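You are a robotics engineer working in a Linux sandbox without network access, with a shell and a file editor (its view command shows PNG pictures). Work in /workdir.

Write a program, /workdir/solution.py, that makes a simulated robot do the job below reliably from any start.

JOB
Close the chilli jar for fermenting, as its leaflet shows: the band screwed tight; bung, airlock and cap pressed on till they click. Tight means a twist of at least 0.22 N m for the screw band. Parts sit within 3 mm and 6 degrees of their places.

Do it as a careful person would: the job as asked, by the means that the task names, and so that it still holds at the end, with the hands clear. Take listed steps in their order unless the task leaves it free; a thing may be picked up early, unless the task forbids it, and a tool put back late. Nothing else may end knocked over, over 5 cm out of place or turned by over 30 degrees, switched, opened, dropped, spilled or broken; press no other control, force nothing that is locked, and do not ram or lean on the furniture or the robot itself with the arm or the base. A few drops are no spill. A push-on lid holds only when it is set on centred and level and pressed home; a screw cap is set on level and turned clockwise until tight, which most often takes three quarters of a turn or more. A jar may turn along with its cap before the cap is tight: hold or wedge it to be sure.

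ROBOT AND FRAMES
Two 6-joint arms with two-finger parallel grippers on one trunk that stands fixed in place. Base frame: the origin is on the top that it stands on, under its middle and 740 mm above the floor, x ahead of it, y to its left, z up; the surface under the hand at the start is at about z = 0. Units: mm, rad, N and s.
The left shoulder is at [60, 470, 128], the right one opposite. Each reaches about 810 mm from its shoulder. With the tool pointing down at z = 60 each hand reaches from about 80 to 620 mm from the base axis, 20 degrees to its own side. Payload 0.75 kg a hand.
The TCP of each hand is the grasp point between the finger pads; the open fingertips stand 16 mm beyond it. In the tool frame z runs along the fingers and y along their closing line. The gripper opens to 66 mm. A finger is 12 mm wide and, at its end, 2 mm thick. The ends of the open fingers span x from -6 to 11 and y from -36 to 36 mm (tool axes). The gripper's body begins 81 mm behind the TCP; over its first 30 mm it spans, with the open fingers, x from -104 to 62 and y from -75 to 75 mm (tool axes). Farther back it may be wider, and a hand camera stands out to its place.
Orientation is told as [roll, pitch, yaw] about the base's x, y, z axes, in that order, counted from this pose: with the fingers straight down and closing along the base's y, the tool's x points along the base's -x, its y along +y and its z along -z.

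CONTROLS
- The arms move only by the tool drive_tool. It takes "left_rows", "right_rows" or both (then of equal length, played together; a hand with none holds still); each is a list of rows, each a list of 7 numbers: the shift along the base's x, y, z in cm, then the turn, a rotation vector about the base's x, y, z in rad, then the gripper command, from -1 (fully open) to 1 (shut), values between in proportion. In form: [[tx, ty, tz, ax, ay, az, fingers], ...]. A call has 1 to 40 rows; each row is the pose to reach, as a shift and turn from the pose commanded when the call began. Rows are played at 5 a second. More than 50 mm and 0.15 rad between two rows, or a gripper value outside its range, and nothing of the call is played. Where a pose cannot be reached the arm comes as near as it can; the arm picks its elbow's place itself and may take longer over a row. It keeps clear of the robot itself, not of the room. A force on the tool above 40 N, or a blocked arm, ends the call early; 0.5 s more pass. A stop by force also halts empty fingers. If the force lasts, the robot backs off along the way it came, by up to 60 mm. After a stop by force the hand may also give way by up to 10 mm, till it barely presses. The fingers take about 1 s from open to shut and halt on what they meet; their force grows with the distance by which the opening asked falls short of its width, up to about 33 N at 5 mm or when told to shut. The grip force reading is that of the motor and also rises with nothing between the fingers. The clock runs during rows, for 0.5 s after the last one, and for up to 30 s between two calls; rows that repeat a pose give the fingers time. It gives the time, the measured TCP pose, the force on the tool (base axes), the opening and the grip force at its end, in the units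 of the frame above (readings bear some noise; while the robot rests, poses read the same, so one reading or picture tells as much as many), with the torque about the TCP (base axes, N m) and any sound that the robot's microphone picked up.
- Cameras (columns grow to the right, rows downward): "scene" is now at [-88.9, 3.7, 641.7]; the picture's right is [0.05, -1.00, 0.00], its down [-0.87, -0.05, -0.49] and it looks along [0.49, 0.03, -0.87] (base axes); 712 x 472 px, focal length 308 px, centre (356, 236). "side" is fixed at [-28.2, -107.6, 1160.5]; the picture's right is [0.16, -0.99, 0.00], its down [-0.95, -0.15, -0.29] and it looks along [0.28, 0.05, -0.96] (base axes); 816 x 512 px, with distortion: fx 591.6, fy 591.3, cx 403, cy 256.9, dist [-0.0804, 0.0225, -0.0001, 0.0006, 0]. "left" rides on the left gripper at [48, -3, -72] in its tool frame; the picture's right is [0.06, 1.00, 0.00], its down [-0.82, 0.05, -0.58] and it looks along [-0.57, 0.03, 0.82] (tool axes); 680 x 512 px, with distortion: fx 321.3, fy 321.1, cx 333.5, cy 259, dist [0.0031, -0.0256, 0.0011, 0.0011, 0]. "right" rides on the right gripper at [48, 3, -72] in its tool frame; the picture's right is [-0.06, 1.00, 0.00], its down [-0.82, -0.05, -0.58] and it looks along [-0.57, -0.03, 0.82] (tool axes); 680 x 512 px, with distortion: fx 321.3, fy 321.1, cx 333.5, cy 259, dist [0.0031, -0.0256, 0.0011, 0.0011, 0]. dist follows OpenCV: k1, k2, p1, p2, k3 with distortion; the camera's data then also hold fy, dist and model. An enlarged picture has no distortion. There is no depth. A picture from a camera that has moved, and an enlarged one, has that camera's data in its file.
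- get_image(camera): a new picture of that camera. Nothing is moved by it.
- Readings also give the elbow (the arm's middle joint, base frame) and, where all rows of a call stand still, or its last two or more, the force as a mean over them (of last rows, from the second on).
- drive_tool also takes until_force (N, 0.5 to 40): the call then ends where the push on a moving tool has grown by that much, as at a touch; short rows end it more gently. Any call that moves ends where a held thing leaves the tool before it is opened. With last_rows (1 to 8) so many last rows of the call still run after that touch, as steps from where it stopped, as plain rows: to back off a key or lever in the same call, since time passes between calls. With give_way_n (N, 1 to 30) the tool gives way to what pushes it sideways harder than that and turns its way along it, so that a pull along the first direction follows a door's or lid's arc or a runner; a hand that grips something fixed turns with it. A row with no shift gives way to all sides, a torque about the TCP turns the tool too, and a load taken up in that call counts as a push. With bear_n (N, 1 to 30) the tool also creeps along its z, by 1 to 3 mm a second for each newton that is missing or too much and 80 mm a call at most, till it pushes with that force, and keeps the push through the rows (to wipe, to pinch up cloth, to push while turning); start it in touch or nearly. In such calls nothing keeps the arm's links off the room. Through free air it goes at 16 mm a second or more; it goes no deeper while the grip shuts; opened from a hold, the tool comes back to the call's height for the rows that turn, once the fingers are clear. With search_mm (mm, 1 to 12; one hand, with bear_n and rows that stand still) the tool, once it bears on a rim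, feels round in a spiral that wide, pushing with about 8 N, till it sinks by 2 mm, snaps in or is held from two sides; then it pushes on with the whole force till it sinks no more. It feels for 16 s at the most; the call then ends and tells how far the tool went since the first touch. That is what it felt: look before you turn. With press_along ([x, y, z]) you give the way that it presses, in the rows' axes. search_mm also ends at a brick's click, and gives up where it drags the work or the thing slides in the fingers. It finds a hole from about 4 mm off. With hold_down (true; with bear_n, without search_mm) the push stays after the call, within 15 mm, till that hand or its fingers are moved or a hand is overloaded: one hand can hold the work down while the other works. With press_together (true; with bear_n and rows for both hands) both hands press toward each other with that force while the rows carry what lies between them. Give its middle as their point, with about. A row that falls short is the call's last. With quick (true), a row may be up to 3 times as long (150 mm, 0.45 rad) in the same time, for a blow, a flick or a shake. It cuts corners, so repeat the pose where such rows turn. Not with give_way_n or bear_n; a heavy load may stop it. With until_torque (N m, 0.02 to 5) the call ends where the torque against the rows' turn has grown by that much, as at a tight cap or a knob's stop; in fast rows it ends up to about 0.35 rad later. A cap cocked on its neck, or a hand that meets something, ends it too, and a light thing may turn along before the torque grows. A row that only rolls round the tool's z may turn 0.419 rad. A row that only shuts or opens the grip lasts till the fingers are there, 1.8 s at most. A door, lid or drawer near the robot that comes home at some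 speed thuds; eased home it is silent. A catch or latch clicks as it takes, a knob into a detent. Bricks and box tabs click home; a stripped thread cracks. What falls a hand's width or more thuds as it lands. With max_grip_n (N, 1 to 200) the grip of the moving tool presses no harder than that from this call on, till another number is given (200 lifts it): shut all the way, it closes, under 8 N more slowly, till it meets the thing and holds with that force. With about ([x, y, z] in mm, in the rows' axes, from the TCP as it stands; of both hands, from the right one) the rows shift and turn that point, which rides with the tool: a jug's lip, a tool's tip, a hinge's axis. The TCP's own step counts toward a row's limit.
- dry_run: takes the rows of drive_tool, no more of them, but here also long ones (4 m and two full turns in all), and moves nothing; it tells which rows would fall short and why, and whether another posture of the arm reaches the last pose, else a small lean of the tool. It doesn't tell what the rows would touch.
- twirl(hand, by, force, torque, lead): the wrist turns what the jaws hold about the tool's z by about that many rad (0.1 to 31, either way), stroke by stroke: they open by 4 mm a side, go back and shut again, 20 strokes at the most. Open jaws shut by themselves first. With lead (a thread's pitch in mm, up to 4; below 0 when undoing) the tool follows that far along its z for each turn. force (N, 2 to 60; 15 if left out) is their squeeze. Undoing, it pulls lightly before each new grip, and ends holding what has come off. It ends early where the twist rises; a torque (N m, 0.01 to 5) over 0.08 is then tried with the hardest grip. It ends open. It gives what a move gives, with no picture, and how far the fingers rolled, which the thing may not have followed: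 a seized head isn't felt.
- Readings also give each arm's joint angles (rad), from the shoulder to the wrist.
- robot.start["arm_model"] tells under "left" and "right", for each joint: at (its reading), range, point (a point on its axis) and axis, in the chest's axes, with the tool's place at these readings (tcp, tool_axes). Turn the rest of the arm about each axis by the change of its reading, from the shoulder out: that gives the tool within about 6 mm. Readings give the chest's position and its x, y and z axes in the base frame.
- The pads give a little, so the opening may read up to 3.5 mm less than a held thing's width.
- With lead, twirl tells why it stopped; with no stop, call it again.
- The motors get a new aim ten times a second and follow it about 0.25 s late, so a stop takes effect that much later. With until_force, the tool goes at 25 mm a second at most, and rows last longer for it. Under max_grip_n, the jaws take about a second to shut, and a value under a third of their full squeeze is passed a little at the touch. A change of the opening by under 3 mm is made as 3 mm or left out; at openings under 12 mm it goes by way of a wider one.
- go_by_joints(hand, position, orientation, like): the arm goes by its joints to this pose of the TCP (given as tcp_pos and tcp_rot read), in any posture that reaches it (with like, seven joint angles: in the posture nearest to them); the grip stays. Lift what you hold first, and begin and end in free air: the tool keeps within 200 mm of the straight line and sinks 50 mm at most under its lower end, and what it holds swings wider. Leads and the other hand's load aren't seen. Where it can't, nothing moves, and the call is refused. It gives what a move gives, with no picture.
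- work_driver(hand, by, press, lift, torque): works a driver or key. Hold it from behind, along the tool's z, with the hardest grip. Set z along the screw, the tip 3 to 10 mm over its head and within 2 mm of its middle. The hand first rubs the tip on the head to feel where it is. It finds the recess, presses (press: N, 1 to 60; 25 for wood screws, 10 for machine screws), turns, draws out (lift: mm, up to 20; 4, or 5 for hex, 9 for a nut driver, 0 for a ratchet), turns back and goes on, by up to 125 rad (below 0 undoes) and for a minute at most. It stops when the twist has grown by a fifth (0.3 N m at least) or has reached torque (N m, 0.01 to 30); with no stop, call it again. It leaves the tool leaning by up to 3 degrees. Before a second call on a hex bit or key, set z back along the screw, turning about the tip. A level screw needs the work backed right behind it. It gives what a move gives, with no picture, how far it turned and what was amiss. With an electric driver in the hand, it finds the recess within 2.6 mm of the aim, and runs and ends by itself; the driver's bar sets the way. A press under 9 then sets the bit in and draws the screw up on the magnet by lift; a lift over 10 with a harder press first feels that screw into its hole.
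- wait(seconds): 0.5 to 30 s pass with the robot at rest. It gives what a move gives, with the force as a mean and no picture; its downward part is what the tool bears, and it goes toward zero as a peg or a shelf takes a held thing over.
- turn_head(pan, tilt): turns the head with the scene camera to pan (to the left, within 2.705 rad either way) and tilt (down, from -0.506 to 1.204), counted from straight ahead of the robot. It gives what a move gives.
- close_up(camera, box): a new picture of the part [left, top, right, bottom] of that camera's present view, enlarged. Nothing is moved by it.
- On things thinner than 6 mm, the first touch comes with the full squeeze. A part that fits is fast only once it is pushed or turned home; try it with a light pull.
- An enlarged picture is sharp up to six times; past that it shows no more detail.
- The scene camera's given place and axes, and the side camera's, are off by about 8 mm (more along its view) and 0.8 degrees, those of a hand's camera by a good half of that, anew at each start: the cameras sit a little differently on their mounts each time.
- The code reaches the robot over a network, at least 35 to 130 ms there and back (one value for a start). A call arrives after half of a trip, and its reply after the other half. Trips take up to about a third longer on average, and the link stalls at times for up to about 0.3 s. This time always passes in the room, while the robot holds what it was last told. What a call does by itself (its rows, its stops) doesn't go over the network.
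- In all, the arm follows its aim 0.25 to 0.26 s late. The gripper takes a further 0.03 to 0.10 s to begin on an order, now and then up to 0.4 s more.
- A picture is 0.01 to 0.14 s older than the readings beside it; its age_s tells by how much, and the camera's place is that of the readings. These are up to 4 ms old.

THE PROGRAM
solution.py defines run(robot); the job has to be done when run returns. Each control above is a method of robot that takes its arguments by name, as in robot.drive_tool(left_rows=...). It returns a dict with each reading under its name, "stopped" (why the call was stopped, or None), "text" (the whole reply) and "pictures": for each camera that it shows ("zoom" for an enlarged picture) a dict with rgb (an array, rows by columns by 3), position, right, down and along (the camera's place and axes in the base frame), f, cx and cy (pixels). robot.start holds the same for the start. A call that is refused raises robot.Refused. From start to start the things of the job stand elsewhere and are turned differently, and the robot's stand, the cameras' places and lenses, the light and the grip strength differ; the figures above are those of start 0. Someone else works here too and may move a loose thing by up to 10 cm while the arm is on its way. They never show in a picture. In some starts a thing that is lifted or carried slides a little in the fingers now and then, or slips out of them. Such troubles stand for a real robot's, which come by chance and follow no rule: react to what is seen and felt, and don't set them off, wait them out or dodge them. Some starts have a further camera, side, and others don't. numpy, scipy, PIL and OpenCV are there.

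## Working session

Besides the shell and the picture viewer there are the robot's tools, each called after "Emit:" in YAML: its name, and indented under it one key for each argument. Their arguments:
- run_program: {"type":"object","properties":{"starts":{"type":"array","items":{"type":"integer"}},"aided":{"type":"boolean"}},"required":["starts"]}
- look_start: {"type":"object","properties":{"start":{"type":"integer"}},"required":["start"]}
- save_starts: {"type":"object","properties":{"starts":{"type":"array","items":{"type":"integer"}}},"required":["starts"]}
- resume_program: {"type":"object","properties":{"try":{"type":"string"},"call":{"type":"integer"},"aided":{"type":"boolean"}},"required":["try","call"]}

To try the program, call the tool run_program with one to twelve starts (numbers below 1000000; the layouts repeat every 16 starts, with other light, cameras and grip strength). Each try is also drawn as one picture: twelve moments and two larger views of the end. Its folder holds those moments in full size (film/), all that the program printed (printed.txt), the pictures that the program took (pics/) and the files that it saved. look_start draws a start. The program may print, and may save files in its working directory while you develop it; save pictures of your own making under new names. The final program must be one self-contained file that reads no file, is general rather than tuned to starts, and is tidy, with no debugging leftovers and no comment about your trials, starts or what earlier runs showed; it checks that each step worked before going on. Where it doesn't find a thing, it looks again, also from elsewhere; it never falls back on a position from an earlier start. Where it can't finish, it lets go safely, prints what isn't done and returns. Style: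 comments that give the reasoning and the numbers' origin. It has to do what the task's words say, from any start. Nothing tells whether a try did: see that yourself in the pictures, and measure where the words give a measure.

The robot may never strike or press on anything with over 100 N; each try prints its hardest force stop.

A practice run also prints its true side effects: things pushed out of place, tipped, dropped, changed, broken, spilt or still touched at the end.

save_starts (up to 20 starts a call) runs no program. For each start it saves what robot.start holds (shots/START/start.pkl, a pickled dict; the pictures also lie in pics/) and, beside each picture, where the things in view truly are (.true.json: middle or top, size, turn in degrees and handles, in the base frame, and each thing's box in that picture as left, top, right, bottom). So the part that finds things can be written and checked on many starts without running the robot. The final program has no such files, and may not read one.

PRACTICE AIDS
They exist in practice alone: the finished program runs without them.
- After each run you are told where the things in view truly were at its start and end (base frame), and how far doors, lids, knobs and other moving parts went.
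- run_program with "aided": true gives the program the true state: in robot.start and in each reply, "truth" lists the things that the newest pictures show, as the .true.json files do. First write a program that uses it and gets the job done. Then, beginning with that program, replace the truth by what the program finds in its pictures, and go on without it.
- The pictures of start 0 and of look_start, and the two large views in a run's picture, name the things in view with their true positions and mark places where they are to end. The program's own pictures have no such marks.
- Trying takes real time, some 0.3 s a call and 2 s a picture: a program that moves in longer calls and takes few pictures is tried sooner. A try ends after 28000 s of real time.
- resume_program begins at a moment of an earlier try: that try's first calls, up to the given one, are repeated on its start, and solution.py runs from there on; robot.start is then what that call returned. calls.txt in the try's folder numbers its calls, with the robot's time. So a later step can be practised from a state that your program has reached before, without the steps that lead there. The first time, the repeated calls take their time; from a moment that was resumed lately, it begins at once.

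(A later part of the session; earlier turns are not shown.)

```bash
cd /workdir && ls && wc -l src/*.py && cat src/i_job.py
```

```text
build.py
dev
ed.py
mont.py
old
pics
runs
shots
solution.py
src
start0
tmp
   134 src/a_geom.py
   159 src/b_shapes.py
   291 src/c_vision.py
   115 src/d_survey.py
   202 src/e_arm.py
    80 src/f_room.py
   320 src/g_bench.py
   306 src/h_hands.py
   300 src/i_job.py
  1907 total
# ---------------------------------------------------------------- the job

class Job(Hands):
    PITCH = 4 / (2 * np.pi)  # the band sinks by 4 mm a turn

    def __init__(self, robot):
        super().__init__(robot)
        self.free_twists = []  # what the wrist has read while the band turned freely

    def look_round(self):
        bench, views = self.bench, self.head_views(TILES)
        bench.find_holder(views)
        bench.recognise_all(views)
        for arm in self.arms:
            self.persist(self.calibrate, arm)
        bench.find_holder([bench.furnish(view) for view in views])
        for thing in bench.things.values():
            try:
                if thing.pose is None or not self.inspect(thing):
                    self.find(thing)
            except Trouble:
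                self.recover()  # it is sought again when its turn comes

    # ---- planning

    def seating(self, thing, grasp):
        """Cost and tool pose for seating the part, held so."""
        part, bench = thing.part, self.bench
        if angle(grasp.hold[:3, 2], -Z) > np.radians(part.lean + 12) or grasp.width != part.width or bench.jar.pose is None:
            return np.inf, None
        if grasp.hold[0, 2] < -0.45:  # the hand's camera would hang underneath, and not see the jar
            return np.inf, None
        goals = shifted(SPINS, bench.jar.pose[:3, 3] + Z * part.seat)
        return self.placing(grasp, goals, part.rim - part.seat + 45, bench.room(thing, bench.jar, *bench.fitted()))

    def direct(self, thing, grasps):
        """Cost and grasp of the best way straight to the seat; (inf, None) if there is none."""
        options = [(grasp.cost + self.seating(thing, grasp)[0], grasp) for grasp in grasps]
        return min([(np.inf, None), *options], key=lambda option: option[0])

    def staging(self, thing, grasps):
        """Grasp, tool pose and resting pose for setting the part down where it can be taken better.

        That hands it over to the other arm, or turns it: by a quarter each time, as the tool
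        leans one way to pick it up and the other way to set it down.
        """
        room, options = self.bench.room(thing), []
        for spot, gap in self.bench.free_spots(thing):
            ways = []
            for axis in directions([slope for slope in thing.slopes if slope < 2], 8):
                rest = thing.shape.resting(axis, spot)
                for grasp in grasps:
                    if abs(angle(grasp.hold[:3, 2], -Z) - angle(axis, Z)) < 1:
                        cost, tool = self.placing(grasp, rest @ (SPINS if axis[2] > 0.9 else SPINS[::12]), 35, room)
                        ways.append((grasp.cost + cost + 4 * angle(axis, Z) + 30 / gap, grasp, tool, rest))
            # For each way of resting only the best grasp counts, and only the three best ways are followed up.
            ways = {id(way[3]): way for way in sorted(ways, key=lambda way: -way[0]) if way[0] < np.inf}
            for cost, *way in sorted(ways.values(), key=lambda way: way[0])[:3]:
                # Where the next grasp cannot reach the seat yet, a spot near the jar is the best way on.
                onward = self.direct(thing, self.grasps(thing, way[2]))[0]
                options.append((cost + min(onward, 50 + norm(spot - self.bench.jar.former) / 30), *way))
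        if not options:
            if not any(arm.held for arm in self.arms):
                self.bench.doubt(thing)
            raise Trouble('neither hand can bring the %s nearer to its seat' % thing.name)
        return min(options, key=lambda option: option[0])[1:]

    def sweep(self, arm, tool, pivot):
        """The tool pose from which the wrist has its longest clear turn clockwise, and that turn."""
        rolls = np.arange(2.9, -2.95, -0.1)
        tools = turned(tool, np.outer(rolls - self.survey.joints(arm.side, tool)[5], Z), pivot)
        room = self.bench.room(self.bench.jar, *self.bench.fitted())
        clear = room.clearance(arm, self.survey.joints(arm.side, tools), Arm.WIDEST) > 8
        lengths = [np.argmin([*clear[k:], False]) for k in range(len(clear))]
        if max(lengths) < 6:
            raise Trouble('there is no room to turn the band')
        return tools[np.argmax(lengths)], 0.1 * (max(lengths) - 1)

    def tips_on(self, thing):
        """The arm and the tool pose that set both fingertips on the top of a part on the jar."""
        top = thing.pose[:3, 3] + Z * thing.shape.height
        room, options = self.bench.room(self.bench.jar, *self.bench.fitted()), []
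        for arm, lean in itertools.product(self.arms, (0,) if thing.name == 'band' else (0, -0.25, 0.25, -0.5, 0.5)):
            R = rot(Y * lean) @ DOWNWARD
            # A leaning fingertip touches with its lower corner; on the band the tool turns about its own axis.
            touch = TIP * Z if thing.name == 'band' else TIP - X * 5.2 * np.sign(lean)
            tools = shifted(SPINS, top) @ pose(R, -R @ touch)
            cost, tool = self.cheapest(arm, [tools, shifted(tools, Z * 35)], Arm.WIDEST, room)
            options.append((cost + 4 * abs(lean) + norm((arm.tool - tool)[:3, 3]) / 200, arm, tool))
        cost, arm, tool = min(options, key=lambda option: option[0])
        if cost == np.inf:
            raise Trouble('neither hand reaches the top of the jar')
        return arm, tool

    # ---- setting a part on

    def aim(self, arm, rim):
        """Measure the held part and the jar in one picture; return the middle of the rim that it goes onto."""
        thing, jar = arm.held, self.bench.jar
        view = arm.look(np.vstack([thing.corners(arm.tool @ arm.hold, 4), jar.corners()[8:]]))
        if not self.see_hold(arm, view):
            raise Trouble('the %s is not seen in the fingers' % thing.name)
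        if in_view(view, jar.shape, jar.pose) < 0.27:  # the part hides it; the last measure stands
            return rim
        return apply(self.measure(view, jar), Z[None] * thing.part.rim)[0]

    def set_on(self, arm, tool):
        """Carry the part over its seat, centre it by eye, and lower it till it rests there."""
        thing, part, clicks = arm.held, arm.held.part, arm.clicks
        if thing.name == 'band':
            tool, stroke = self.sweep(arm, tool, self.bench.jar.pose[:3, 3])
        # The first look is from a little aside, or the part would hide the rim.
        aside = -unit(tool[:3, 0] * [1, 1, 0]) * 18
        self.travel(arm, self.aligned(arm, tool, self.bench.jar.pose[:3, 3] + Z * (part.rim + 45) + aside))
        rim = self.bench.jar.pose[:3, 3] + Z * part.rim
        for height in (18, 7):
            rim = self.aim(arm, rim)
            arm.go(self.aligned(arm, tool, rim + Z * height), height / 9)
        arm.go(self.aligned(arm, tool, rim + Z * 3), 0.8)
        goal = self.aligned(arm, tool, rim - Z * (part.rim - part.seat))
        if thing.name == 'float':
            # The fingers do not fit into the airlock: they stop at its rim, and the float slides in.
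            goal = shifted(goal, Z * (rim[2] + 1 - apply(goal, finger_section(arm.width, 0))[:, 2].min()))
        left = arm.lower(goal)
        # The arm is true to about 1 mm, the fits are closer. The soft seal may hang on the lip without being felt.
        for radius in (1.5, 2.5):
            if left > part.loose + 2 or (thing.name, radius) == ('seal', 1.5):
                arm.nestle(goal, radius)
                left = arm.lower(goal)
        if left > part.loose + 5:
            raise Trouble('the %s has met the rim' % thing.name)
        if thing.name == 'band':
            # The first stroke is made in the grip, which keeps the band level while its thread takes.
            for turn in np.linspace(0, stroke, 6)[1:]:
                arm.demand(arm.bear(turned(goal, -Z * turn, rim), 6, self.PITCH * stroke / 5))
            left = arm.tool[2, 3] - goal[2, 3]
        thing.fast = arm.clicks > clicks
        self.bench.seat(thing, max(left, 0) if part.tips and not thing.fast else 0)
        self.let_go(arm)

    def centre(self, thing):
        """The weight lies off the middle under the jar's neck: fingers that close about the jar's axis push it there."""
        jar = self.bench.jar
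        aside = unit((thing.pose - jar.pose)[:3, 3] * [1, 1, 0])
        knob = jar.pose[:3, 3] + Z * (thing.top - 5)
        tools = shifted(SPINS[np.abs(SPINS[:, :3, 1] @ aside) > 0.9], knob) @ pose(DOWNWARD, -DOWNWARD @ TIP)
        cost, tool, arm = min(((*self.cheapest(arm, [tools, shifted(tools, Z * 35)], 26, self.bench.room(jar, thing)), arm)
                               for arm in self.arms), key=lambda each: each[0])
        if cost == np.inf:
            raise Trouble('neither hand reaches into the jar')
        self.use(arm)
        self.travel(arm, shifted(tool, Z * 35))
        there = apply(self.measure(arm.look(jar.corners()[8:]), jar), Z[None] * knob[2])[0]
        tool = shifted(tool, (there - knob) * [1, 1, 0])
        arm.open_to(26)  # the fingers then clear the neck by 2 mm
        arm.go(shifted(tool, Z * 14), 0.8)
        arm.lower(tool)
        arm.squeeze(5)
        arm.span = thing.part.width
        self.bench.seat(thing, 0)
        self.let_go(arm)

    # ---- making it fast

    def check_seat(self, thing, arm, tool):
        """Look at the part from over the jar; return the tool pose moved to where its top truly is."""
        bench, top = self.bench, thing.pose[:3, 3] + Z * thing.shape.height
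        self.use(arm)
        self.travel(arm, shifted(tool, Z * 35))
        arm.open_to(Arm.WIDEST)
        view = arm.look(np.vstack([thing.corners(margin=10), bench.jar.corners()[8:]]))
        jar = self.measure(view, bench.jar)
        if not bench.on_jar(view, thing, jar, 0.2):
            thing.former = bench.jar.former
            bench.forget(thing)
        if thing.proud is None:
            raise Trouble('the %s is not in its seat' % thing.name)
        return shifted(tool, (apply(jar, Z[None] * top[2])[0] - top) * [1, 1, 0])

    def rest_tips(self, thing, arm, tool):
        arm.open_to(thing.part.tips)
        arm.go(shifted(tool, Z * 12), 2)
        arm.go(shifted(tool, Z * 6), 0.8)
        arm.lower(shifted(tool, -Z * (thing.proud + 1)), 2)

    def press(self, thing, arm, tool):
        """Press ever harder till it clicks. The robot stops itself at 40 N, and its friction reads as some 5 N."""
        home, clicks = tool[2, 3] - thing.proud, arm.clicks
        self.rest_tips(thing, arm, tool)
        for force in range(8, 35, 4):
            arm.bear(tool, force)
            log('press', force, arm.tool[2, 3] - home)
            if arm.clicks > clicks:
                break
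        thing.fast = arm.clicks > clicks
        return arm.tool[2, 3] - home

    def tighten(self, thing, arm, tool, stroke):
        """One stroke on the band's top face, under a push that also keeps the jar from turning along.

        The jar's foot holds some 0.014 N m for each newton, so 28 to 33 N, short of the robot's own stop
        at 40 N, are good for well over the 0.22 N m asked; beyond that the jar slips, which spares
        the thread. The twist is counted from what the wrist reads while the band still
        turns freely (0.2 N m at most), which takes in all of the wrist's friction.
        """
        home, turn, twist, push = tool[2, 3] - thing.proud, 0, 0, 28
        self.rest_tips(thing, arm, tool)
        arm.bear(tool, 15)
        # A jar that slips also wanders off under the hand; then the hand is centred anew.
        while turn < stroke - 0.25 and arm.miss(tool)[0] < 3.5 and not thing.fast:
            turn += 0.25 if twist < 0.08 else 0.12
            arm.demand(arm.bear(turned(tool, -Z * turn, tool[:3, 3]), push))
            last, twist = twist, arm.torque[2] - min(np.median(self.free_twists or arm.torque[2]), 0.2)
            if twist < 0.1:
                self.free_twists.append(arm.torque[2])
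            else:
                push = min(push + 2, 33)
            log('twist', turn, arm.torque[2], arm.tool[2, 3] - home, arm.miss(tool)[0], arm.force[2], push)
            thing.fast = (last + twist) / 2 > 0.22
        return arm.tool[2, 3] - home

    def finish(self, thing):
        """See that the part is in its seat, and make it fast there if it is not yet."""
        arm, tool = self.tips_on(thing)
        if thing.fast or not thing.part.tips:
            self.check_seat(thing, arm, tool)
            thing.home = True
            return
        if thing.name == 'band':
            tool, stroke = self.sweep(arm, tool, tool[:3, 3])
            left = self.tighten(thing, arm, self.check_seat(thing, arm, tool), stroke)
        else:
            left = self.press(thing, arm, self.check_seat(thing, arm, tool))
        arm.relax()
        arm.go(shifted(arm.tool, Z * 35), 5)
        self.bench.seat(thing, 0 if thing.fast and left < 2 else max(left, 0))

    # ---- the order of things

    def next_step(self, thing):
        """Take the part one step on from wherever it is; return whether it is home."""
        if thing.pose is None:
            self.find(thing)
        arm = next((arm for arm in self.arms if arm.held), None)
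        if arm:
            cost, tool = self.seating(thing, arm.grasp)
            if cost < np.inf and arm.fumbles < 3:
                self.set_on(arm, tool)
            else:
                self.lay_down(arm)
        elif thing.proud is not None:
            self.finish(thing)
        elif thing.perched and thing.top < self.bench.jar.shape.height:
            self.centre(thing)
        else:
            grasps = list(self.grasps(thing, thing.pose))
            self.pick(thing, self.direct(thing, grasps)[1] or self.staging(thing, grasps)[0])
        return thing.home

    def lay_down(self, arm):
        self.put_down(arm, *self.staging(arm.held, [arm.grasp])[1:])

    def persist(self, step, subject):
        """Repeat a step till it says that it is done. A part takes up to ten; the rest are for mishaps."""
        troubles = []
        for _ in range(40):
            try:
                if self.bench.jar.pose is None:
                    self.find(self.bench.jar)
                if step(subject):
                    return
            except Trouble as trouble:
                troubles.append(trouble)
                self.recover()
                if len(troubles) == 12:
                    raise
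        raise Trouble('forty steps did not bring it home')

    def withdraw(self, arm):
        """Lay down what is still held, and take the hand away."""
        for _ in range(4):
            try:
                if arm.held:
                    self.lay_down(arm)
                return self.park(arm)
            except Trouble:
                self.recover()


def run(robot):
    job = Job(robot)
    parts = [job.bench.things[name] for name in PARTS]
    try:
        job.look_round()
        for thing in parts:
            job.persist(job.next_step, thing)
    except Trouble as trouble:
        print('Not done: %s (%s).' % (', '.join(thing.name for thing in parts if not thing.home), trouble))
    for arm in job.arms:
        job.withdraw(arm)
```

```bash
cd /workdir && cat src/e_arm.py
```

```text
# ---------------------------------------------------------------- moving one arm

def tool_reading(reply, side):
    axes = Rotation.from_euler('xyz', reply[side + '_tcp_rot']).as_matrix() @ DOWNWARD
    return pose(axes, np.array(reply[side + '_tcp_pos']))


Grasp = namedtuple('Grasp', 'cost arm hold width tool')  # hold: the part's pose in the tool frame


class Arm:
    """Moves the true tool along true paths, through joints that stick."""

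    # A joint follows its aim only once the aim leads by this much (found by stepping to and fro).
    STICTION = np.array([4.5, 8.5, 7.5, 2.0, 2.5, 4.0]) / 1000
    DROOP = np.array([0, 14, 11, 0, 0, 0]) / 1000  # and gravity holds it this far past its aim
    STIFFNESS = np.array([43, 265, 227, 10, 37, 10.4])  # N m per rad between a joint and its aim
    WIDEST = 66.0

    def __init__(self, robot, side, survey):
        self.robot, self.side, self.survey, self.chain = robot, side, survey, survey.chains[side]
        self.lead = np.zeros(6)  # how far each joint's aim is ahead of it, within its stiction
        self.strain = np.zeros(6)  # and how much farther, while the tool pushes on something
        self.q = self.chain.solve(tool_reading(robot.start, side))
        self.grip, self.gripped = -1.0, 0.0  # the gripper's command, and its opening when it last took hold
        self.held, self.hold = None, None  # the thing in the fingers, and its pose in the tool frame
        self.span = 0.0  # its width there, unsqueezed
        self.clicks = 0
        self.fumbles, self.mishaps = 0, []  # mishaps in this hold, and the joint angles of all so far
        self.note(robot.start)

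    @property
    def tool(self):
        return self.survey.tool(self.side, self.q)

    @property
    def grasp(self):
        return Grasp(0, self, self.hold, self.span, self.tool)

    @property
    def load(self):
        """The held thing as balls in the tool frame."""
        return np.c_[self.held.corners(self.hold), np.full(16, 2.0)] if self.held else np.zeros((0, 4))

    @property
    def empty(self):
        """Fingers that have lost their thing close; on a soft one they only creep by a little."""
        return self.width < 0.5 * self.gripped

    def note_joints(self, q):
        self.lead = np.clip(self.lead - (q - self.q), -self.STICTION, self.STICTION)
        self.q = q

    def note(self, reply):
        self.note_joints(self.chain.solve(tool_reading(reply, self.side)))
        self.width = reply[self.side + '_grip_width']
        self.force = np.array(reply.get(self.side + '_mean force', reply[self.side + '_wrist_force']))
        self.torque = np.array(reply[self.side + '_torque'])
        self.clicks += any(sound in str(reply.get('heard')) for sound in ('click', 'snap'))

    def drive(self, rows, **options):
        """rows: shifts in mm and rotation vectors."""
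        rows = [[*map(float, row[:3] / 10), *map(float, row[3:]), float(self.grip)] for row in np.array(rows, float)]
        try:
            reply = self.robot.drive_tool(**{self.side + '_rows': rows}, **options)
        except self.robot.Refused as refusal:
            reply = {**self.robot.wait(seconds=0.5), 'stopped': str(refusal)}
        self.note(reply)
        return reply

    def play(self, path, push=None, **options):
        """Run through these joint angles, one a row, with each aim leading its joint's motion.

        With push (a force), the aims are set off as far as the joints will give under that force,
        so that the tool presses that way and no other.
        """
        start, lead, aims = self.q, self.lead, []
        origin = self.chain.tool(start + lead + self.strain - self.DROOP)
        strain = np.zeros(6) if push is None else self.levers() @ push / self.STIFFNESS
        for k, (q, step) in enumerate(zip(path, np.diff([start, *path], axis=0) + (strain - self.strain) / len(path))):
            lead = lead + (np.sign(step) * self.STICTION - lead) * np.minimum(np.abs(step) / 0.0008, 1) ** 2
            aims.append(q + lead + self.strain + (strain - self.strain) * (k + 1) / len(path) - self.DROOP)
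        aim, aims = aims[-1], self.chain.tool(aims + aims[-1:])
        self.lead = lead + path[-1] - start  # note() takes off what the joints really did
        reply = self.drive(np.c_[aims[:, :3, 3] - origin[:3, 3], rotvec(aims[:, :3, :3] @ origin[:3, :3].T)], **options)
        # A joint that has come along is at the edge of its stiction, whatever the sums say.
        dragged = (np.abs(self.q - start) > 0.004) & (np.abs(lead) > 0.99 * self.STICTION)
        self.lead = np.where(dragged, lead, self.lead)
        self.strain = np.zeros(6) if push is None or reply['stopped'] else aim + self.DROOP - self.q - self.lead
        return reply

    def levers(self):
        """How far the TCP moves for each joint, in metres per rad."""
        return (self.chain.tool(self.q + 1e-4 * np.eye(6)) - self.chain.tool(self.q))[:, :3, 3] * 10

    def spaced(self, corners, pace):
        """Joint angles along a polyline, at most pace mm and 0.1 rad of the tool's motion apart."""
        fine = np.vstack([np.linspace(a, b, 30) for a, b in zip(corners, corners[1:])])
        T = self.chain.tool(fine)
        turns = norm(rotvec(T[1:, :3, :3] @ np.swapaxes(T[:-1, :3, :3], 1, 2)), axis=1)
        rows = np.r_[0, np.cumsum(np.maximum(norm(np.diff(T[:, :3, 3], axis=0), axis=1) / pace, turns / 0.1) + 1e-9)]
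        n = int(rows[-1]) + 1
        # The first and last rows are half as long, for a soft start and stop.
        marks = np.r_[(np.arange(n) + 0.5) * rows[-1] / n, rows[-1]]
        return np.stack([np.interp(marks, rows, joint) for joint in fine.T], 1)

    def travel(self, corners):
        """Go through free air. A call lands some 4 % of its length off, so a long way ends with a short call."""
        path = self.spaced([self.q, *corners], 35)
        ends = [*range(20, len(path) - 4, 20), *([len(path) - 3] if len(path) > 6 else [])]
        for piece in np.split(path, ends):
            self.demand(self.play(self.spaced([self.q, piece[0]], 25)[:-1].tolist() + piece.tolist()))

    def glide(self, T, pace=15.0, **options):
        """One straight move of the true tool to the pose T."""
        here = self.tool
        shift, turn = T[:3, 3] - here[:3, 3], rotvec(T[:3, :3] @ here[:3, :3].T)
        n = int(max(norm(shift) / pace, norm(turn) / 0.08, 4 * ('push' in options or self.strain.any()))) + 1
        share = np.arange(1, n + 1)[:, None] / n
        poses = pose(rot(share * turn) @ here[:3, :3], here[:3, 3] + share * shift)
        return self.play(self.survey.joints(self.side, poses), **options)

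    def miss(self, T):
        """How far the tool is from T: sideways and in height (mm), and turned (rad)."""
        off = T[:3, 3] - self.tool[:3, 3]
        return norm(off[:2]), abs(off[2]), norm(rotvec(T[:3, :3] @ self.tool[:3, :3].T))

    def go(self, T, within=2.0, pace=15.0):
        for _ in range(5):
            self.demand(self.glide(T, pace))
            sideways, height, turn = self.miss(T)
            if sideways < within and height < within + 0.5 and turn < 0.01 + 0.005 * within:
                return
        if max(sideways, height) > within + 3:
            raise Trouble('the %s arm does not get to its pose' % self.side)

    def lower(self, T, push=0.0):
        """Sink to T from above, 4 mm at a time, so that a touch stays gentle; return the height that is left."""
        heights = [self.tool[2, 3] - T[2, 3]]
        while heights[-1] > 0.6 and (len(heights) < 3 or heights[-3] - heights[-1] > 1):
            self.demand(self.glide(shifted(T, Z * max(heights[-1] - 4, 0)), 5, push=-Z * push))
            heights.append(self.tool[2, 3] - T[2, 3])
        return heights[-1]

    def nestle(self, T, radius):
        """Circle twice about T under a light push, so that a part that rests on an edge slips in."""
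        turns = np.linspace(0, 4 * np.pi, 19)[1:]
        around = spin(Z, turns)[..., 0] * radius * np.minimum(np.minimum(turns, turns[-1] - turns) / 2, 1)[:, None]
        height = max(self.tool[2, 3] - T[2, 3] - 2, 0)
        self.demand(self.play(self.survey.joints(self.side, shifted(T, around + Z * height)), -Z * 2))

    def bear(self, T, push, drop=0.4):
        """Push down with this force; the tool keeps to T but for its height, which is the work's."""
        return self.glide(shifted(T, Z * (self.tool[2, 3] - T[2, 3] - drop)), 4, push=-Z * push)

    def relax(self):
        """Bring each aim back to its joint; a strained arm would spring aside when the fingers open."""
        if self.strain.any():
            origin, aim = self.chain.tool(np.array([self.q + self.lead + self.strain, self.q]) - self.DROOP)
            self.lead, self.strain = np.zeros(6), np.zeros(6)
            self.drive(np.outer([0.25, 0.5, 0.75, 1, 1], np.r_[(aim - origin)[:3, 3], rotvec(aim[:3, :3] @ origin[:3, :3].T)]))

    def demand(self, reply):
        if self.held and self.empty:
            raise Trouble('the %s has left the fingers' % self.held.name)
        if reply['stopped']:
            raise Trouble('the %s arm was stopped: %s' % (self.side, reply['stopped']))

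    def open_to(self, width):
        self.grip = np.clip(1 - 2 * width / self.WIDEST, -1, 1)
        return self.drive(np.zeros((2, 6)))

    def squeeze(self, force):
        self.grip = 1.0
        self.drive(np.zeros((4, 6)), max_grip_n=force)
        self.gripped = self.width

    def look(self, points=None):
        """A picture from this hand; an enlarged one if there are points to frame."""
        if points is None:
            picture = self.robot.get_image(camera=self.side)['pictures'][self.side]
        else:
            lens = self.robot.start['pictures'][self.side]
            local = apply(inv(self.survey.camera(self.side, self.q)), points)
            box = frame_box(lens, [lens['cx'], lens['cy']] + lens['f'] * local[:, :2] / np.maximum(local[:, 2:], 1))
            picture = self.robot.close_up(camera=self.side, box=box)['pictures']['zoom']
        self.note_joints(self.chain.solve(camera_pose(picture) @ inv(self.survey.mounts[self.side])))
        view = View(picture, self.side, self.q)
        view.pose = self.survey.camera(self.side, self.q)
        Fingers(self.width).cover(view, self.tool)
        return view


def frame_box(lens, pixels):
    """A box of the picture's own proportions around these pixels, enlarging five times at most."""
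    size = np.array(lens['rgb'].shape[1::-1])
    low, high = np.clip(pixels.min(0), 0, size), np.clip(pixels.max(0), 0, size)
    half = np.clip(((high - low) / size).max(), 0.2, 1) * size / 2
    middle = np.clip((low + high) / 2, half, size - half)
    return [int(v) for v in (*(middle - half), *(middle + half))]
```

```bash
cd /workdir && for s in 64 65 66 60 75 67; do echo == $s; grep -a "^twist" runs/036_start$s/log.txt | cut -c1-120 | head -60; done; ls runs/036_start67/ck_*
```

```text
== 64
twist 0.25 0.14 2.699993100492634 1.6347182977758523 30.7 28
twist 0.5 0.16 2.6020058303176086 1.5448288215536998 23.7 28
twist 0.75 0.17 2.492553410434823 1.549743498170392 24.9 28
twist 1.0 0.17 2.296113263385365 1.4245430947478324 25.2 28
twist 1.25 0.17 2.0901573804116254 1.2788167104901436 27.1 28
twist 1.5 0.13 1.891858654017426 1.2362994506791682 30.7 28
twist 1.75 0.14 1.6902509941260746 1.0827138386067257 27.9 28
twist 2.0 0.17 1.5775634540657961 0.977443472549162 26.2 28
twist 2.25 0.15 1.3768665047690263 0.5699228278326425 29.2 28
twist 2.5 0.15 1.283993181622776 0.4656210181334792 24.7 28
twist 2.75 0.14 1.0758413388276722 0.2694456645171914 28.5 28
twist 3.0 0.17 0.8851083270747324 0.06489613311182056 27.9 28
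twist 3.25 0.16 0.9811748046357991 0.18130456791721727 28.3 28
twist 3.5 0.17 0.7820370666503607 0.038299088155618374 27.1 28
twist 3.75 0.23 0.6885433348240042 0.25298683603433914 28.0 28
twist 4.0 0.47 0.28979071845824933 1.1675287459689074 28.0 30
twist 4.12 0.57 0.4832314968298306 0.44205771661598253 36.8 32
== 65
twist 0.25 0.15 -0.05397570986207256 0.6437341596775367 29.9 28
twist 0.5 0.12 -0.22577183152256453 0.7443184104286615 27.4 28
twist 0.75 0.1 -0.3195403721482535 1.0417692101945781 30.6 28
twist 1.0 0.1 -0.6020703022362852 1.410649879523825 26.5 28
twist 1.25 0.13 -0.7793756984071649 1.625063198797739 29.6 28
twist 1.5 0.13 -0.8608771743936927 1.5468668584224894 27.0 28
twist 1.75 0.07 -1.0625167750024218 1.7704416766728928 33.8 28
twist 2.0 0.12 -1.2583873027074048 1.9256774174283622 27.6 28
twist 2.25 0.11 -1.2624524046233887 2.389075857878351 25.8 28
twist 2.5 0.13 -1.480352908877478 2.4540482990963 26.5 28
twist 2.75 0.14 -1.569841378853397 2.4399567796744734 25.9 28
twist 3.0 0.1 -1.8764665713789839 2.252617425810262 28.8 28
twist 3.25 0.06 -1.9959316986280555 2.064515222969082 29.7 28
twist 3.5 0.13 -2.198614722715888 2.013188999163064 31.9 28
twist 3.75 0.08 -2.276396735765843 1.9577055196898698 30.1 28
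twist 4.0 0.23 -2.1187217826943368 2.481409043372418 26.8 30
twist 4.12 0.39 -2.526702296232429 4.374722425509301 31.4 32
twist 0.25 0.36 -2.4979635927836625 2.3786957516528515 29.1 30
twist 0.37 0.31 -2.5405625838599235 3.915816219836206 25.9 32
twist 0.25 0.38 -2.3098674499815104 3.641773400044821 29.1 30
twist 0.25 0.36 -2.496103311167275 3.2920664396870687 28.6 30
twist 0.37 0.34 -2.4666383583438005 4.546375022366424 28.1 32
== 66
twist 0.25 0.13 0.5944797260689256 0.6897258322044694 29.4 28
twist 0.5 0.13 0.4946292129927201 0.8800073718966677 32.3 28
twist 0.75 0.12 0.294246659567591 1.2854629176611705 33.9 28
twist 1.0 0.18 0.1954773646492356 1.495385335980184 25.7 28
twist 1.25 0.12 -0.003682897558348941 1.4276763092770166 30.3 28
twist 1.5 0.14 -0.10419529628268265 1.6720708736198988 27.0 28
twist 1.75 0.14 -0.4027435327040223 2.1483783584714797 32.3 28
twist 2.0 0.13 -0.5030108029431801 2.3320410182188995 27.5 28
twist 2.25 0.11 -0.8031300915858424 2.243645519505036 27.5 28
twist 2.5 0.13 -0.903091187964236 2.415875606518133 29.8 28
twist 2.75 0.12 -0.8032773603974306 2.3272933529458997 25.6 28
twist 3.0 0.13 -0.9031520535544075 2.313497741954922 26.4 28
twist 3.25 0.13 -1.0028271899521428 2.380450799793568 26.8 28
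twist 3.5 0.1 -1.202514338488129 2.2387719082157918 27.0 28
twist 3.75 0.25 -1.3032405604168673 2.157991434638852 27.8 30
twist 3.87 0.37 -1.7029621256192513 2.9667153042122467 32.4 32
twist 3.99 0.57 -1.6018756064234196 2.674956429075259 35.9 33
== 60
twist 0.25 0.09 0.7283683284452707 1.8336383630529522 31.4 28
twist 0.5 0.12 0.625457180391237 1.8095740277244377 24.8 28
twist 0.75 0.08 0.4529819364274488 1.8711478032660174 25.4 28
twist 1.0 0.07 0.2738992440833954 1.875421786949863 28.8 28
twist 1.25 0.07 0.29456592320690334 1.5085880073116127 28.3 28
twist 1.5 0.09 0.22446885519551074 1.4786057712138367 25.5 28
twist 1.75 0.07 -0.002056031585738083 1.355735454482545 28.9 28
twist 2.0 0.09 -0.32465317483186595 1.2016470547780183 25.5 28
twist 2.25 0.08 -0.5568966260230184 1.0284001281666724 29.6 28
twist 2.5 0.03 -0.6991017710685412 0.8581090236262462 26.8 28
twist 2.75 0.05 -0.947612243754179 0.734752365826581 25.1 28
twist 3.0 0.12 -1.1266057288165428 0.4808074917686696 23.7 28
twist 3.25 0.05 -1.2709059148528468 0.5066166120942238 25.2 28
twist 3.5 0.15 -1.4866513066174605 0.3340081432241437 23.5 28
twist 3.75 0.16 -1.7582821278637368 0.3493516834740133 25.9 28
twist 3.87 0.41 -1.855499822358695 0.6203692804927213 30.1 30
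twist 3.99 0.49 -1.8504266449851627 2.4018108766011323 39.1 32
== 75
twist 0.25 0.18 1.7961527384080398 0.2900514029749025 34.5 28
twist 0.5 0.16 1.669452828814542 0.5014795732419518 31.5 28
twist 0.75 0.15 1.4762002241016603 0.6595567660587939 37.6 28
twist 1.0 0.17 1.078891375211839 0.8778155686671077 37.5 28
twist 1.25 0.22 0.9803803745145672 1.1015660960381353 38.2 28
twist 1.5 0.2 0.8791769814564816 1.3569152133821716 30.3 28
twist 1.75 0.2 0.7726764254029206 1.3029667934447564 30.9 28
twist 2.0 0.2 0.6803555778992916 1.1718075935694179 29.7 28
twist 2.25 0.11 0.4830155947104515 1.090591048517515 30.8 28
twist 2.5 0.16 0.19076067052785106 1.1484954433372219 29.9 28
twist 2.75 0.14 -0.0009543939073637375 1.3725664999471099 30.3 28
twist 3.0 0.09 -0.08942555630605398 1.490585003641016 33.2 28
twist 3.25 0.09 -0.15589128615590653 1.6556855460056954 29.7 28
twist 3.5 0.15 -0.3361602301275468 1.7779774960063204 31.5 28
twist 3.75 0.24 -0.31982945796880813 1.7449899578789458 27.4 28
twist 4.0 0.5 -0.48748671917749675 1.9990395939667271 28.5 30
twist 0.25 0.44 -0.5263473292751542 3.67643636067328 34.4 30
twist 0.25 0.54 -0.781356575053735 3.856416954836169 35.0 30
twist 0.25 0.26 -0.5057736193521976 2.631363186646668 30.6 30
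twist 0.37 0.37 -0.5026296011342026 4.235207456734456 32.9 32
twist 0.25 0.48 -0.6756428957332901 4.0945556557826235 35.1 30
twist 0.25 0.42 -0.5044017889796919 3.1449545186658665 34.6 30
twist 0.37 0.37 -0.4123133323420234 3.144815913574848 25.5 32
== 67
twist 0.25 0.11 1.9790626843415566 1.2568403017014018 28.1 28
twist 0.5 0.17 1.7760589559153743 1.3636469422595892 24.9 28
twist 0.75 0.11 1.5884481608154886 1.5961853371862136 24.6 28
twist 1.0 0.19 1.3930148235764932 1.5643693508721201 25.3 28
twist 1.12 0.18 1.2979771300116454 1.5662013860145143 27.7 28
twist 1.37 0.2 1.2113527785316194 1.6680048200860351 24.9 28
twist 1.62 0.17 1.1119499699862843 1.6237721205364708 28.6 28
twist 1.87 0.18 1.1271036534119503 1.6092710114505218 26.8 28
twist 2.12 0.19 0.9975254525856485 1.212606129280042 26.6 28
twist 2.37 0.18 0.8902882949136597 1.0697088572185565 30.2 28
twist 2.62 0.09 0.7846149314372326 0.7499528241750628 28.8 28
twist 2.87 0.2 0.47454322084811906 0.37683055207713695 27.9 28
twist 3.12 0.2 0.2591386660334649 0.18849347730604218 33.0 28
twist 3.37 0.13 0.04619433782315241 0.16233584058332215 29.9 28
twist 3.62 0.16 -0.5515031148290177 0.38912594885788926 32.7 28
twist 3.87 0.17 -0.6517257532605925 0.26955569276638397 30.6 28
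twist 4.12 0.33 -0.2984237343167706 2.440872667587509 29.2 30
twist 4.24 0.35 -0.49633231091536345 4.551695621630952 32.9 32
twist 0.25 0.36 -0.10066843250567103 5.201291813386754 30.6 30
twist 0.25 0.35 -0.2703276818009499 6.345236905011203 32.7 30
twist 0.25 0.45 -0.275837670522435 5.668748512745412 32.5 30
twist 0.25 0.41 -0.34562930669221714 5.456128347376742 35.4 30
twist 0.25 0.41 -0.1797184623401904 4.8444710032555065 35.1 30
twist 0.25 0.37 -0.15609406732141906 5.488159702715965 34.5 30
twist 0.25 0.43 0.1871673629547388 4.059792503301344 34.0 30
twist 0.25 0.44 0.05285339939692335 6.142443685115133 31.1 30
twist 0.25 0.5 -0.12926525659955246 5.1784182121048525 35.6 30
twist 0.25 0.46 -0.12806406330224718 6.377149379933862 35.2 30
twist 0.25 0.43 -0.21330712682146213 5.431996411808237 32.0 30
twist 0.25 0.42 0.018775118254950485 4.699272121087757 36.1 30
twist 0.25 0.46 -0.11760948409801131 5.294800268003792 36.0 30
twist 0.25 0.39 0.1592178881386701 5.605915914601703 31.9 30
twist 0.25 0.42 0.14494680410814453 5.7928011018886965 33.6 30
twist 0.25 0.41 0.24488730886920962 5.485941829028971 37.5 30
twist 0.25 0.4 0.006031274704724865 5.749849332534246 32.1 30
twist 0.25 0.38 0.5502904028770672 4.979680830239427 31.5 30
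twist 0.25 0.42 0.13281230283212153 5.586131618457159 33.8 30
twist 0.25 0.41 0.257557558516055 6.069335378661758 33.2 30
twist 0.25 0.42 0.3286682548614692 5.81372288632532 32.7 30
twist 0.25 0.43 0.430123865877988 5.363480821340433 31.1 30
twist 0.25 0.36 0.02046569401741749 5.285953496132057 30.7 30
twist 0.25 0.4 0.43054836698004806 6.007502261299053 33.2 30
twist 0.25 0.41 -0.1352886740353938 5.387178647088148 34.8 30
twist 0.25 0.44 0.28365230865460944 5.455227111696222 32.4 30
twist 0.25 0.38 0.37653375533213307 5.965782157579654 31.9 30
twist 0.25 0.45 0.3051340046129951 6.003216532210819 30.9 30
twist 0.25 0.43 0.4087013681931069 6.130029960648807 32.6 30
twist 0.25 0.41 0.5372102750056342 6.272328415976257 34.2 30
twist 0.25 0.45 0.518999707938633 6.253680421496552 30.9 30
twist 0.25 0.42 0.44553819588657007 5.895119516467936 32.3 30
twist 0.25 0.47 0.4248508871413037 5.27874615673006 33.3 30
twist 0.25 0.44 0.4762379260119758 6.450257651957804 34.4 30
twist 0.25 0.42 0.5635446048565029 5.984307978187672 30.4 30
twist 0.25 0.38 0.6876640185450356 5.100506883951261 33.3 30
twist 0.25 0.46 0.6974301430416858 5.361961674698674 34.6 30
runs/036_start67/ck_067.pkl
runs/036_start67/ck_084.pkl
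runs/036_start67/ck_115.pkl
runs/036_start67/ck_118.pkl
runs/036_start67/ck_131.pkl
runs/036_start67/ck_157.pkl
runs/036_start67/ck_160.pkl
runs/036_start67/ck_176.pkl
runs/036_start67/ck_194.pkl
runs/036_start67/ck_197.pkl
runs/036_start67/ck_209.pkl
runs/036_start67/ck_237.pkl
runs/036_start67/ck_270.pkl
runs/036_start67/ck_286.pkl
runs/036_start67/ck_299.pkl
runs/036_start67/ck_312.pkl
runs/036_start67/ck_329.pkl
runs/036_start67/ck_343.pkl
runs/036_start67/ck_356.pkl
runs/036_start67/ck_373.pkl
runs/036_start67/ck_390.pkl
runs/036_start67/ck_404.pkl
runs/036_start67/ck_417.pkl
runs/036_start67/ck_431.pkl
runs/036_start67/ck_446.pkl
runs/036_start67/ck_459.pkl
runs/036_start67/ck_478.pkl
runs/036_start67/ck_497.pkl
runs/036_start67/ck_510.pkl
runs/036_start67/ck_523.pkl
runs/036_start67/ck_541.pkl
runs/036_start67/ck_554.pkl
runs/036_start67/ck_568.pkl
runs/036_start67/ck_581.pkl
runs/036_start67/ck_595.pkl
runs/036_start67/ck_608.pkl
runs/036_start67/ck_624.pkl
runs/036_start67/ck_639.pkl
runs/036_start67/ck_652.pkl
runs/036_start67/ck_666.pkl
runs/036_start67/ck_683.pkl
runs/036_start67/ck_696.pkl
runs/036_start67/ck_711.pkl
runs/036_start67/ck_724.pkl
runs/036_start67/ck_742.pkl
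runs/036_start67/ck_755.pkl
runs/036_start67/ck_769.pkl
runs/036_start67/ck_782.pkl
runs/036_start67/ck_797.pkl
```

```bash
cd /workdir && cat build.py; ls dev; cat dev/hooks.py 2>/dev/null | head -150
```

```text
import glob,sys
src=''.join(open(f).read() for f in sorted(glob.glob('/workdir/src/[a-z]_*.py')))
open('/workdir/dev/main.py','w').write(src.rstrip()+'\n')
a=sys.argv[1:]
if a and a[0]=='final':open('/workdir/solution.py','w').write(src.rstrip()+'\n')
elif a:
    res=None if a[0]=='dev' else '%s/ck_%03d.pkl'%(glob.glob('/workdir/runs/%s*'%a[0])[0].split('/')[-1],int(a[1]))
    open('/workdir/solution.py','w').write(src+open('/workdir/dev/hooks.py').read()+'\nRESUME=%r;UPTO=%r\n'%(res,a[2] if len(a)>2 else None))
__pycache__
a1.py
a2.py
a3.py
a4.py
a5.py
a6.py
ck.py
d1.py
d10.py
d11.py
d2.py
d3.py
d4.py
d5.py
d6.py
d7.py
d8.py
d9.py
dl.py
f1.py
fake.py
g1.py
g2.py
geo.py
hooks.py
k1.py
k2.py
kin.py
lg.sh
lib.py
main.py
mv.py
off.py
old_job.txt
p1.py
p2.py
r1.py
r2.py
r3.py
r4.py
s1.py
shapes.py
t1.py
tr.sh
vis.py
x1.py
x10.py
x11.py
x2.py
x3.py
x4.py
x5.py
x6.py
x7.py

# ================= dev hooks
import os,re,json,pickle,time,traceback,io
from PIL import Image
np.set_printoptions(precision=2,suppress=True,linewidth=220)
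START=int(re.search(r'start(\d+)',os.getcwd()).group(1)) if 'start' in os.getcwd() else 0
LOG=open('log.txt','w',buffering=1)
def log(*a):print(*a,file=LOG)
class Spy:
    def __init__(s,r,n=0):s._r=r;s.start=r.start;s.Refused=r.Refused;s.n=n;s.t=r.start['time'];s.last=r.start
    def __getattr__(s,k):
        f=getattr(s._r,k)
        def g(**kw):
            r=f(**kw);s.n+=1;s.t=r.get('time',s.t)
            if 'time' in r:s.last=r
            if k in('drive_tool','twirl','wait'):
                h='left' if 'left_rows' in kw or kw.get('hand')=='left' else 'right'
                rows=kw.get(h+'_rows',[[0]*7]);o={a:b for a,b in kw.items() if 'rows' not in a or a=='last_rows'}
                extra=[l for l in r['text'].split('\n') if 'allow a turn' not in l and not re.match(r'(time|left_|right_|chest|head|left joints|right joints)',l.strip())]
                log(f'  #{s.n} t{s.t:.0f} {h[0]} n{len(rows)}',np.array(rows[-1][:3])*10,o or '','p',r[h+'_tcp_pos'],'F',r[h+'_wrist_force'],'T',r[h+'_torque'],'w',r[h+'_grip_width'],r[h+'_grasp_force'],*extra,*[f'{a}={b}' for a,b in r.items() if not re.match('time|left|right|chest|head|text|pictures|stopped',a)])
            return r
        return g
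_vi=View.__init__
SPY=[None];VIEWS=[]
def _init(self,picture,camera,stance):
    _vi(self,picture,camera,stance);self.n=SPY[0].n if SPY[0] else 0;self.drawn=[];self.picture=picture
    if stance is not None:flush();VIEWS.append(self)
View.__init__=_init
def flush():
    while VIEWS:
        v=VIEWS.pop();im=v.rgb.copy()
        for px,col in v.drawn:
            for p in px:cv2.circle(im,tuple(np.round(p*8).astype(int)),5,col,-1,cv2.LINE_AA,3)
        cv2.drawContours(im,cv2.findContours(v.blocked,cv2.RETR_LIST,cv2.CHAIN_APPROX_SIMPLE)[0],-1,(0,160,255),1)
        cv2.putText(im,str(v.n),(5,22),0,.8,(255,0,255),2)
        os.makedirs('v',exist_ok=True);Image.fromarray(im).save(f'v/{v.n:03d}.jpg',quality=88)
        d=dict(camera=v.camera,stance=v.stance,pose=v.pose,blocked=np.packbits(v.blocked),solids=[(nm_(s),T) for s,T in v.solids],fits=getattr(v,'fits',[]))
        pickle.dump(d,open(f'v/{v.n:03d}.pkl','wb'))
NAMES={id(s):n for n,s in SHAPES.items()}
def nm_(s):return 'jar' if isinstance(s,Stack) else 'fill' if s is FILLING else NAMES.get(id(s),'fingers')
_fit=fit
def fit(view,shape,guess,sigma,*a,**k):
    f=_fit(view,shape,guess,sigma,*a,**k);nm=nm_(shape)
    if f.pose is not None:
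        if f.support>.2:view.drawn.append((outline(view,shape,f.pose)[1][::2],(0,255,0)))
        view.fits=getattr(view,'fits',[])+[(nm,tuple(f))]
        log(f'  v{view.n} {nm} sup {f.support:.2f} sh {f.share:.2f} at',f.pose[:3,3].round(1),'ax',np.degrees(f.pose[:3,2]).round(1),'d',(f.pose-guess)[:3,3].round(1))
    else:log(f'  v{view.n} {nm} nofit')
    return f
class _P(pickle.Pickler):
    def persistent_id(s,o):
        if isinstance(o,Spy):return ('robot',)
        if isinstance(o,Stack):return ('stack',[(NAMES[id(a)],float(b)) for a,b in o.layers[1:]])
        if isinstance(o,Lathe):return ('shape',NAMES[id(o)])
        if isinstance(o,type) and o.__name__ in('Job','Bench','Arm','Thing','Survey','Chain','Grasp','Part','Fit'):return ('cls',o.__name__)
class _AnyPart(tuple):
    def __new__(c,*a):return tuple.__new__(c,a)
class _U(pickle.Unpickler):
    def persistent_load(s,p):return SPY[0] if p[0]=='robot' else SHAPES[p[1]] if p[0]=='shape' else Stack([(SHAPES[a],b) for a,b in p[1]]) if p[0]=='stack' else _AnyPart if p[1]=='Part' else globals()[p[1]]
def save(name,job,**more):
    _P(open(f'ck_{name}.pkl','wb')).dump((SPY[0].n,SPY[0].start,job,more));log('CHECKPOINT',name,'call',SPY[0].n)
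def restore(robot,path):
    SPY[0]=Spy(robot);n,start,job,more=_U(open('/workdir/runs/'+path,'rb')).load();SPY[0].n=n;SPY[0].start=start
    for t in job.bench.things.values():t.part=PARTS.get(t.name)
    for t in job.bench.things.values():vars(t).setdefault('fast',False);vars(t).setdefault('carried',False)
    for a in job.arms:vars(a).setdefault('fumbles',0);vars(a).setdefault('mishaps',[])
    vars(job).setdefault('free_twists',[]);job.bench.restack();JOB[0]=job
    return job,more
def truth0():
    t=json.load(open(f'/workdir/shots/{START%16}/pics/000_scene.true.json'));return {x['name']:x for x in next(v for v in t.values() if isinstance(v,list))}
LONG={'jar':'chilli jar','weight':'stoneware weight','seal':'rubber seal','insert':'lid insert','band':'screw band','bung':'rubber bung','airlock':'airlock','float':'airlock float','cap':'airlock cap'}

_tr=Trouble.__init__
def _ti(self,*a):Exception.__init__(self,*a);log('TROUBLE',*a)
Trouble.__init__=_ti
def state(job):
    for t in job.bench.things.values():log('   ',t.name,None if t.pose is None else (t.pose[:3,3].round(1),t.pose[:3,2].round(2)),t.level,t.sure,t.proud,t.home)

JOB=[None];STEP=[0]
def _wrap(cls,name,before=None,after=None):
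    f=getattr(cls,name)
    def g(self,*a,**k):
        if before:before(self,*a,**k)
        r=f(self,*a,**k)
        if after:after(self,r,*a,**k)
        return r
    setattr(cls,name,g)
def _step(job,th):
    JOB[0]=job;save('%03d'%SPY[0].n,job);log('STEP',th.name,'t',SPY[0].t,'cpu',round(time.process_time()))
_wrap(Job,'next_step',_step)
_wrap(Job,'look_round',None,lambda j,r:state(j))
_wrap(Job,'pick',lambda j,t,g:log('PICK',t.name,g.arm.side,'cost',round(g.cost,1),'lean',round(np.degrees(angle(g.hold[:3,2],-Z))),'at',t.pose[:3,3].round(),t.pose[:3,2].round(2),'q',j.survey.joints(g.arm.side,g.tool)))
_wrap(Job,'set_on',lambda j,a,T:log('SETON',a.held.name,'q',j.survey.joints(a.side,T)))
_wrap(Job,'put_down',lambda j,a,T,R:log('PUTDOWN',a.held.name,R[:3,3].round(),R[:3,2].round(2)))
_wrap(Job,'find',lambda j,t:log('FIND',t.name,t.former),lambda j,r,t:log('FOUND',t.name,t.pose[:3,3].round(),t.pose[:3,2].round(2),t.level))
_wrap(Job,'see_hold',lambda j,a,v:setattr(a,'h0',a.hold),lambda j,r,a,v:log('HOLD',a.held.name,r,'d',(a.hold-a.h0)[:3,3].round(1),'tilt',round(np.degrees(angle(a.hold[:3,2],a.h0[:3,2])),1),'w',a.width))
_wrap(Job,"aim",None,lambda j,r,a,_:log('AIM',r.round(1),'mark',j.bench.jar.pose[:3,3].round(1)))
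_wrap(Arm,'lower',None,lambda a,r,T,*b:log('LOWER',(a.tool-T)[:3,3].round(1)))
_lk=likeness
def likeness(view,shape,T):
    r=_lk(view,shape,T);log(f'  v{view.n} {nm_(shape)} like {r:.2f}');return r
_run=run
def run(robot):
    try:
        if RESUME:
            job,more=restore(robot,RESUME)
            try:
                for name in PARTS:
                    if not job.bench.things[name].home:job.persist(job.next_step,job.bench.things[name])
                    if name==UPTO:break
            except Trouble as t:print('not done',name,t)
            for a in job.arms:job.withdraw(a)
        else:
            SPY[0]=Spy(robot);_run(SPY[0])
    except Exception:traceback.print_exc();log(traceback.format_exc())
    flush();log('END',SPY[0].t,'cpu',round(time.process_time()))
    import collections;print(dict(collections.Counter(l.strip()[8:] for l in open('log.txt') if l.startswith('TROUBLE'))))
_wrap(Arm,'nestle',None,lambda a,r,T,rad:log('NESTLE',rad,(a.tool-T)[:3,3].round(1)))
_play=Arm.play;PLAYS=open('plays.pkl','wb')
def _pl(a,path,push=None,**o):
    d=dict(side=a.side,q0=a.q,l0=a.lead,s0=a.strain,path=np.array(path),push=push,held=a.held and a.held.name,who=traceback.extract_stack(limit=3)[0].name)
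    r=_play(a,path,push,**o);d.update(n=SPY[0].n,q1=a.q,l1=a.lead,s1=a.strain,F=a.force,J=a.levers());pickle.dump(d,PLAYS);PLAYS.flush();return r
Arm.play=_pl
```

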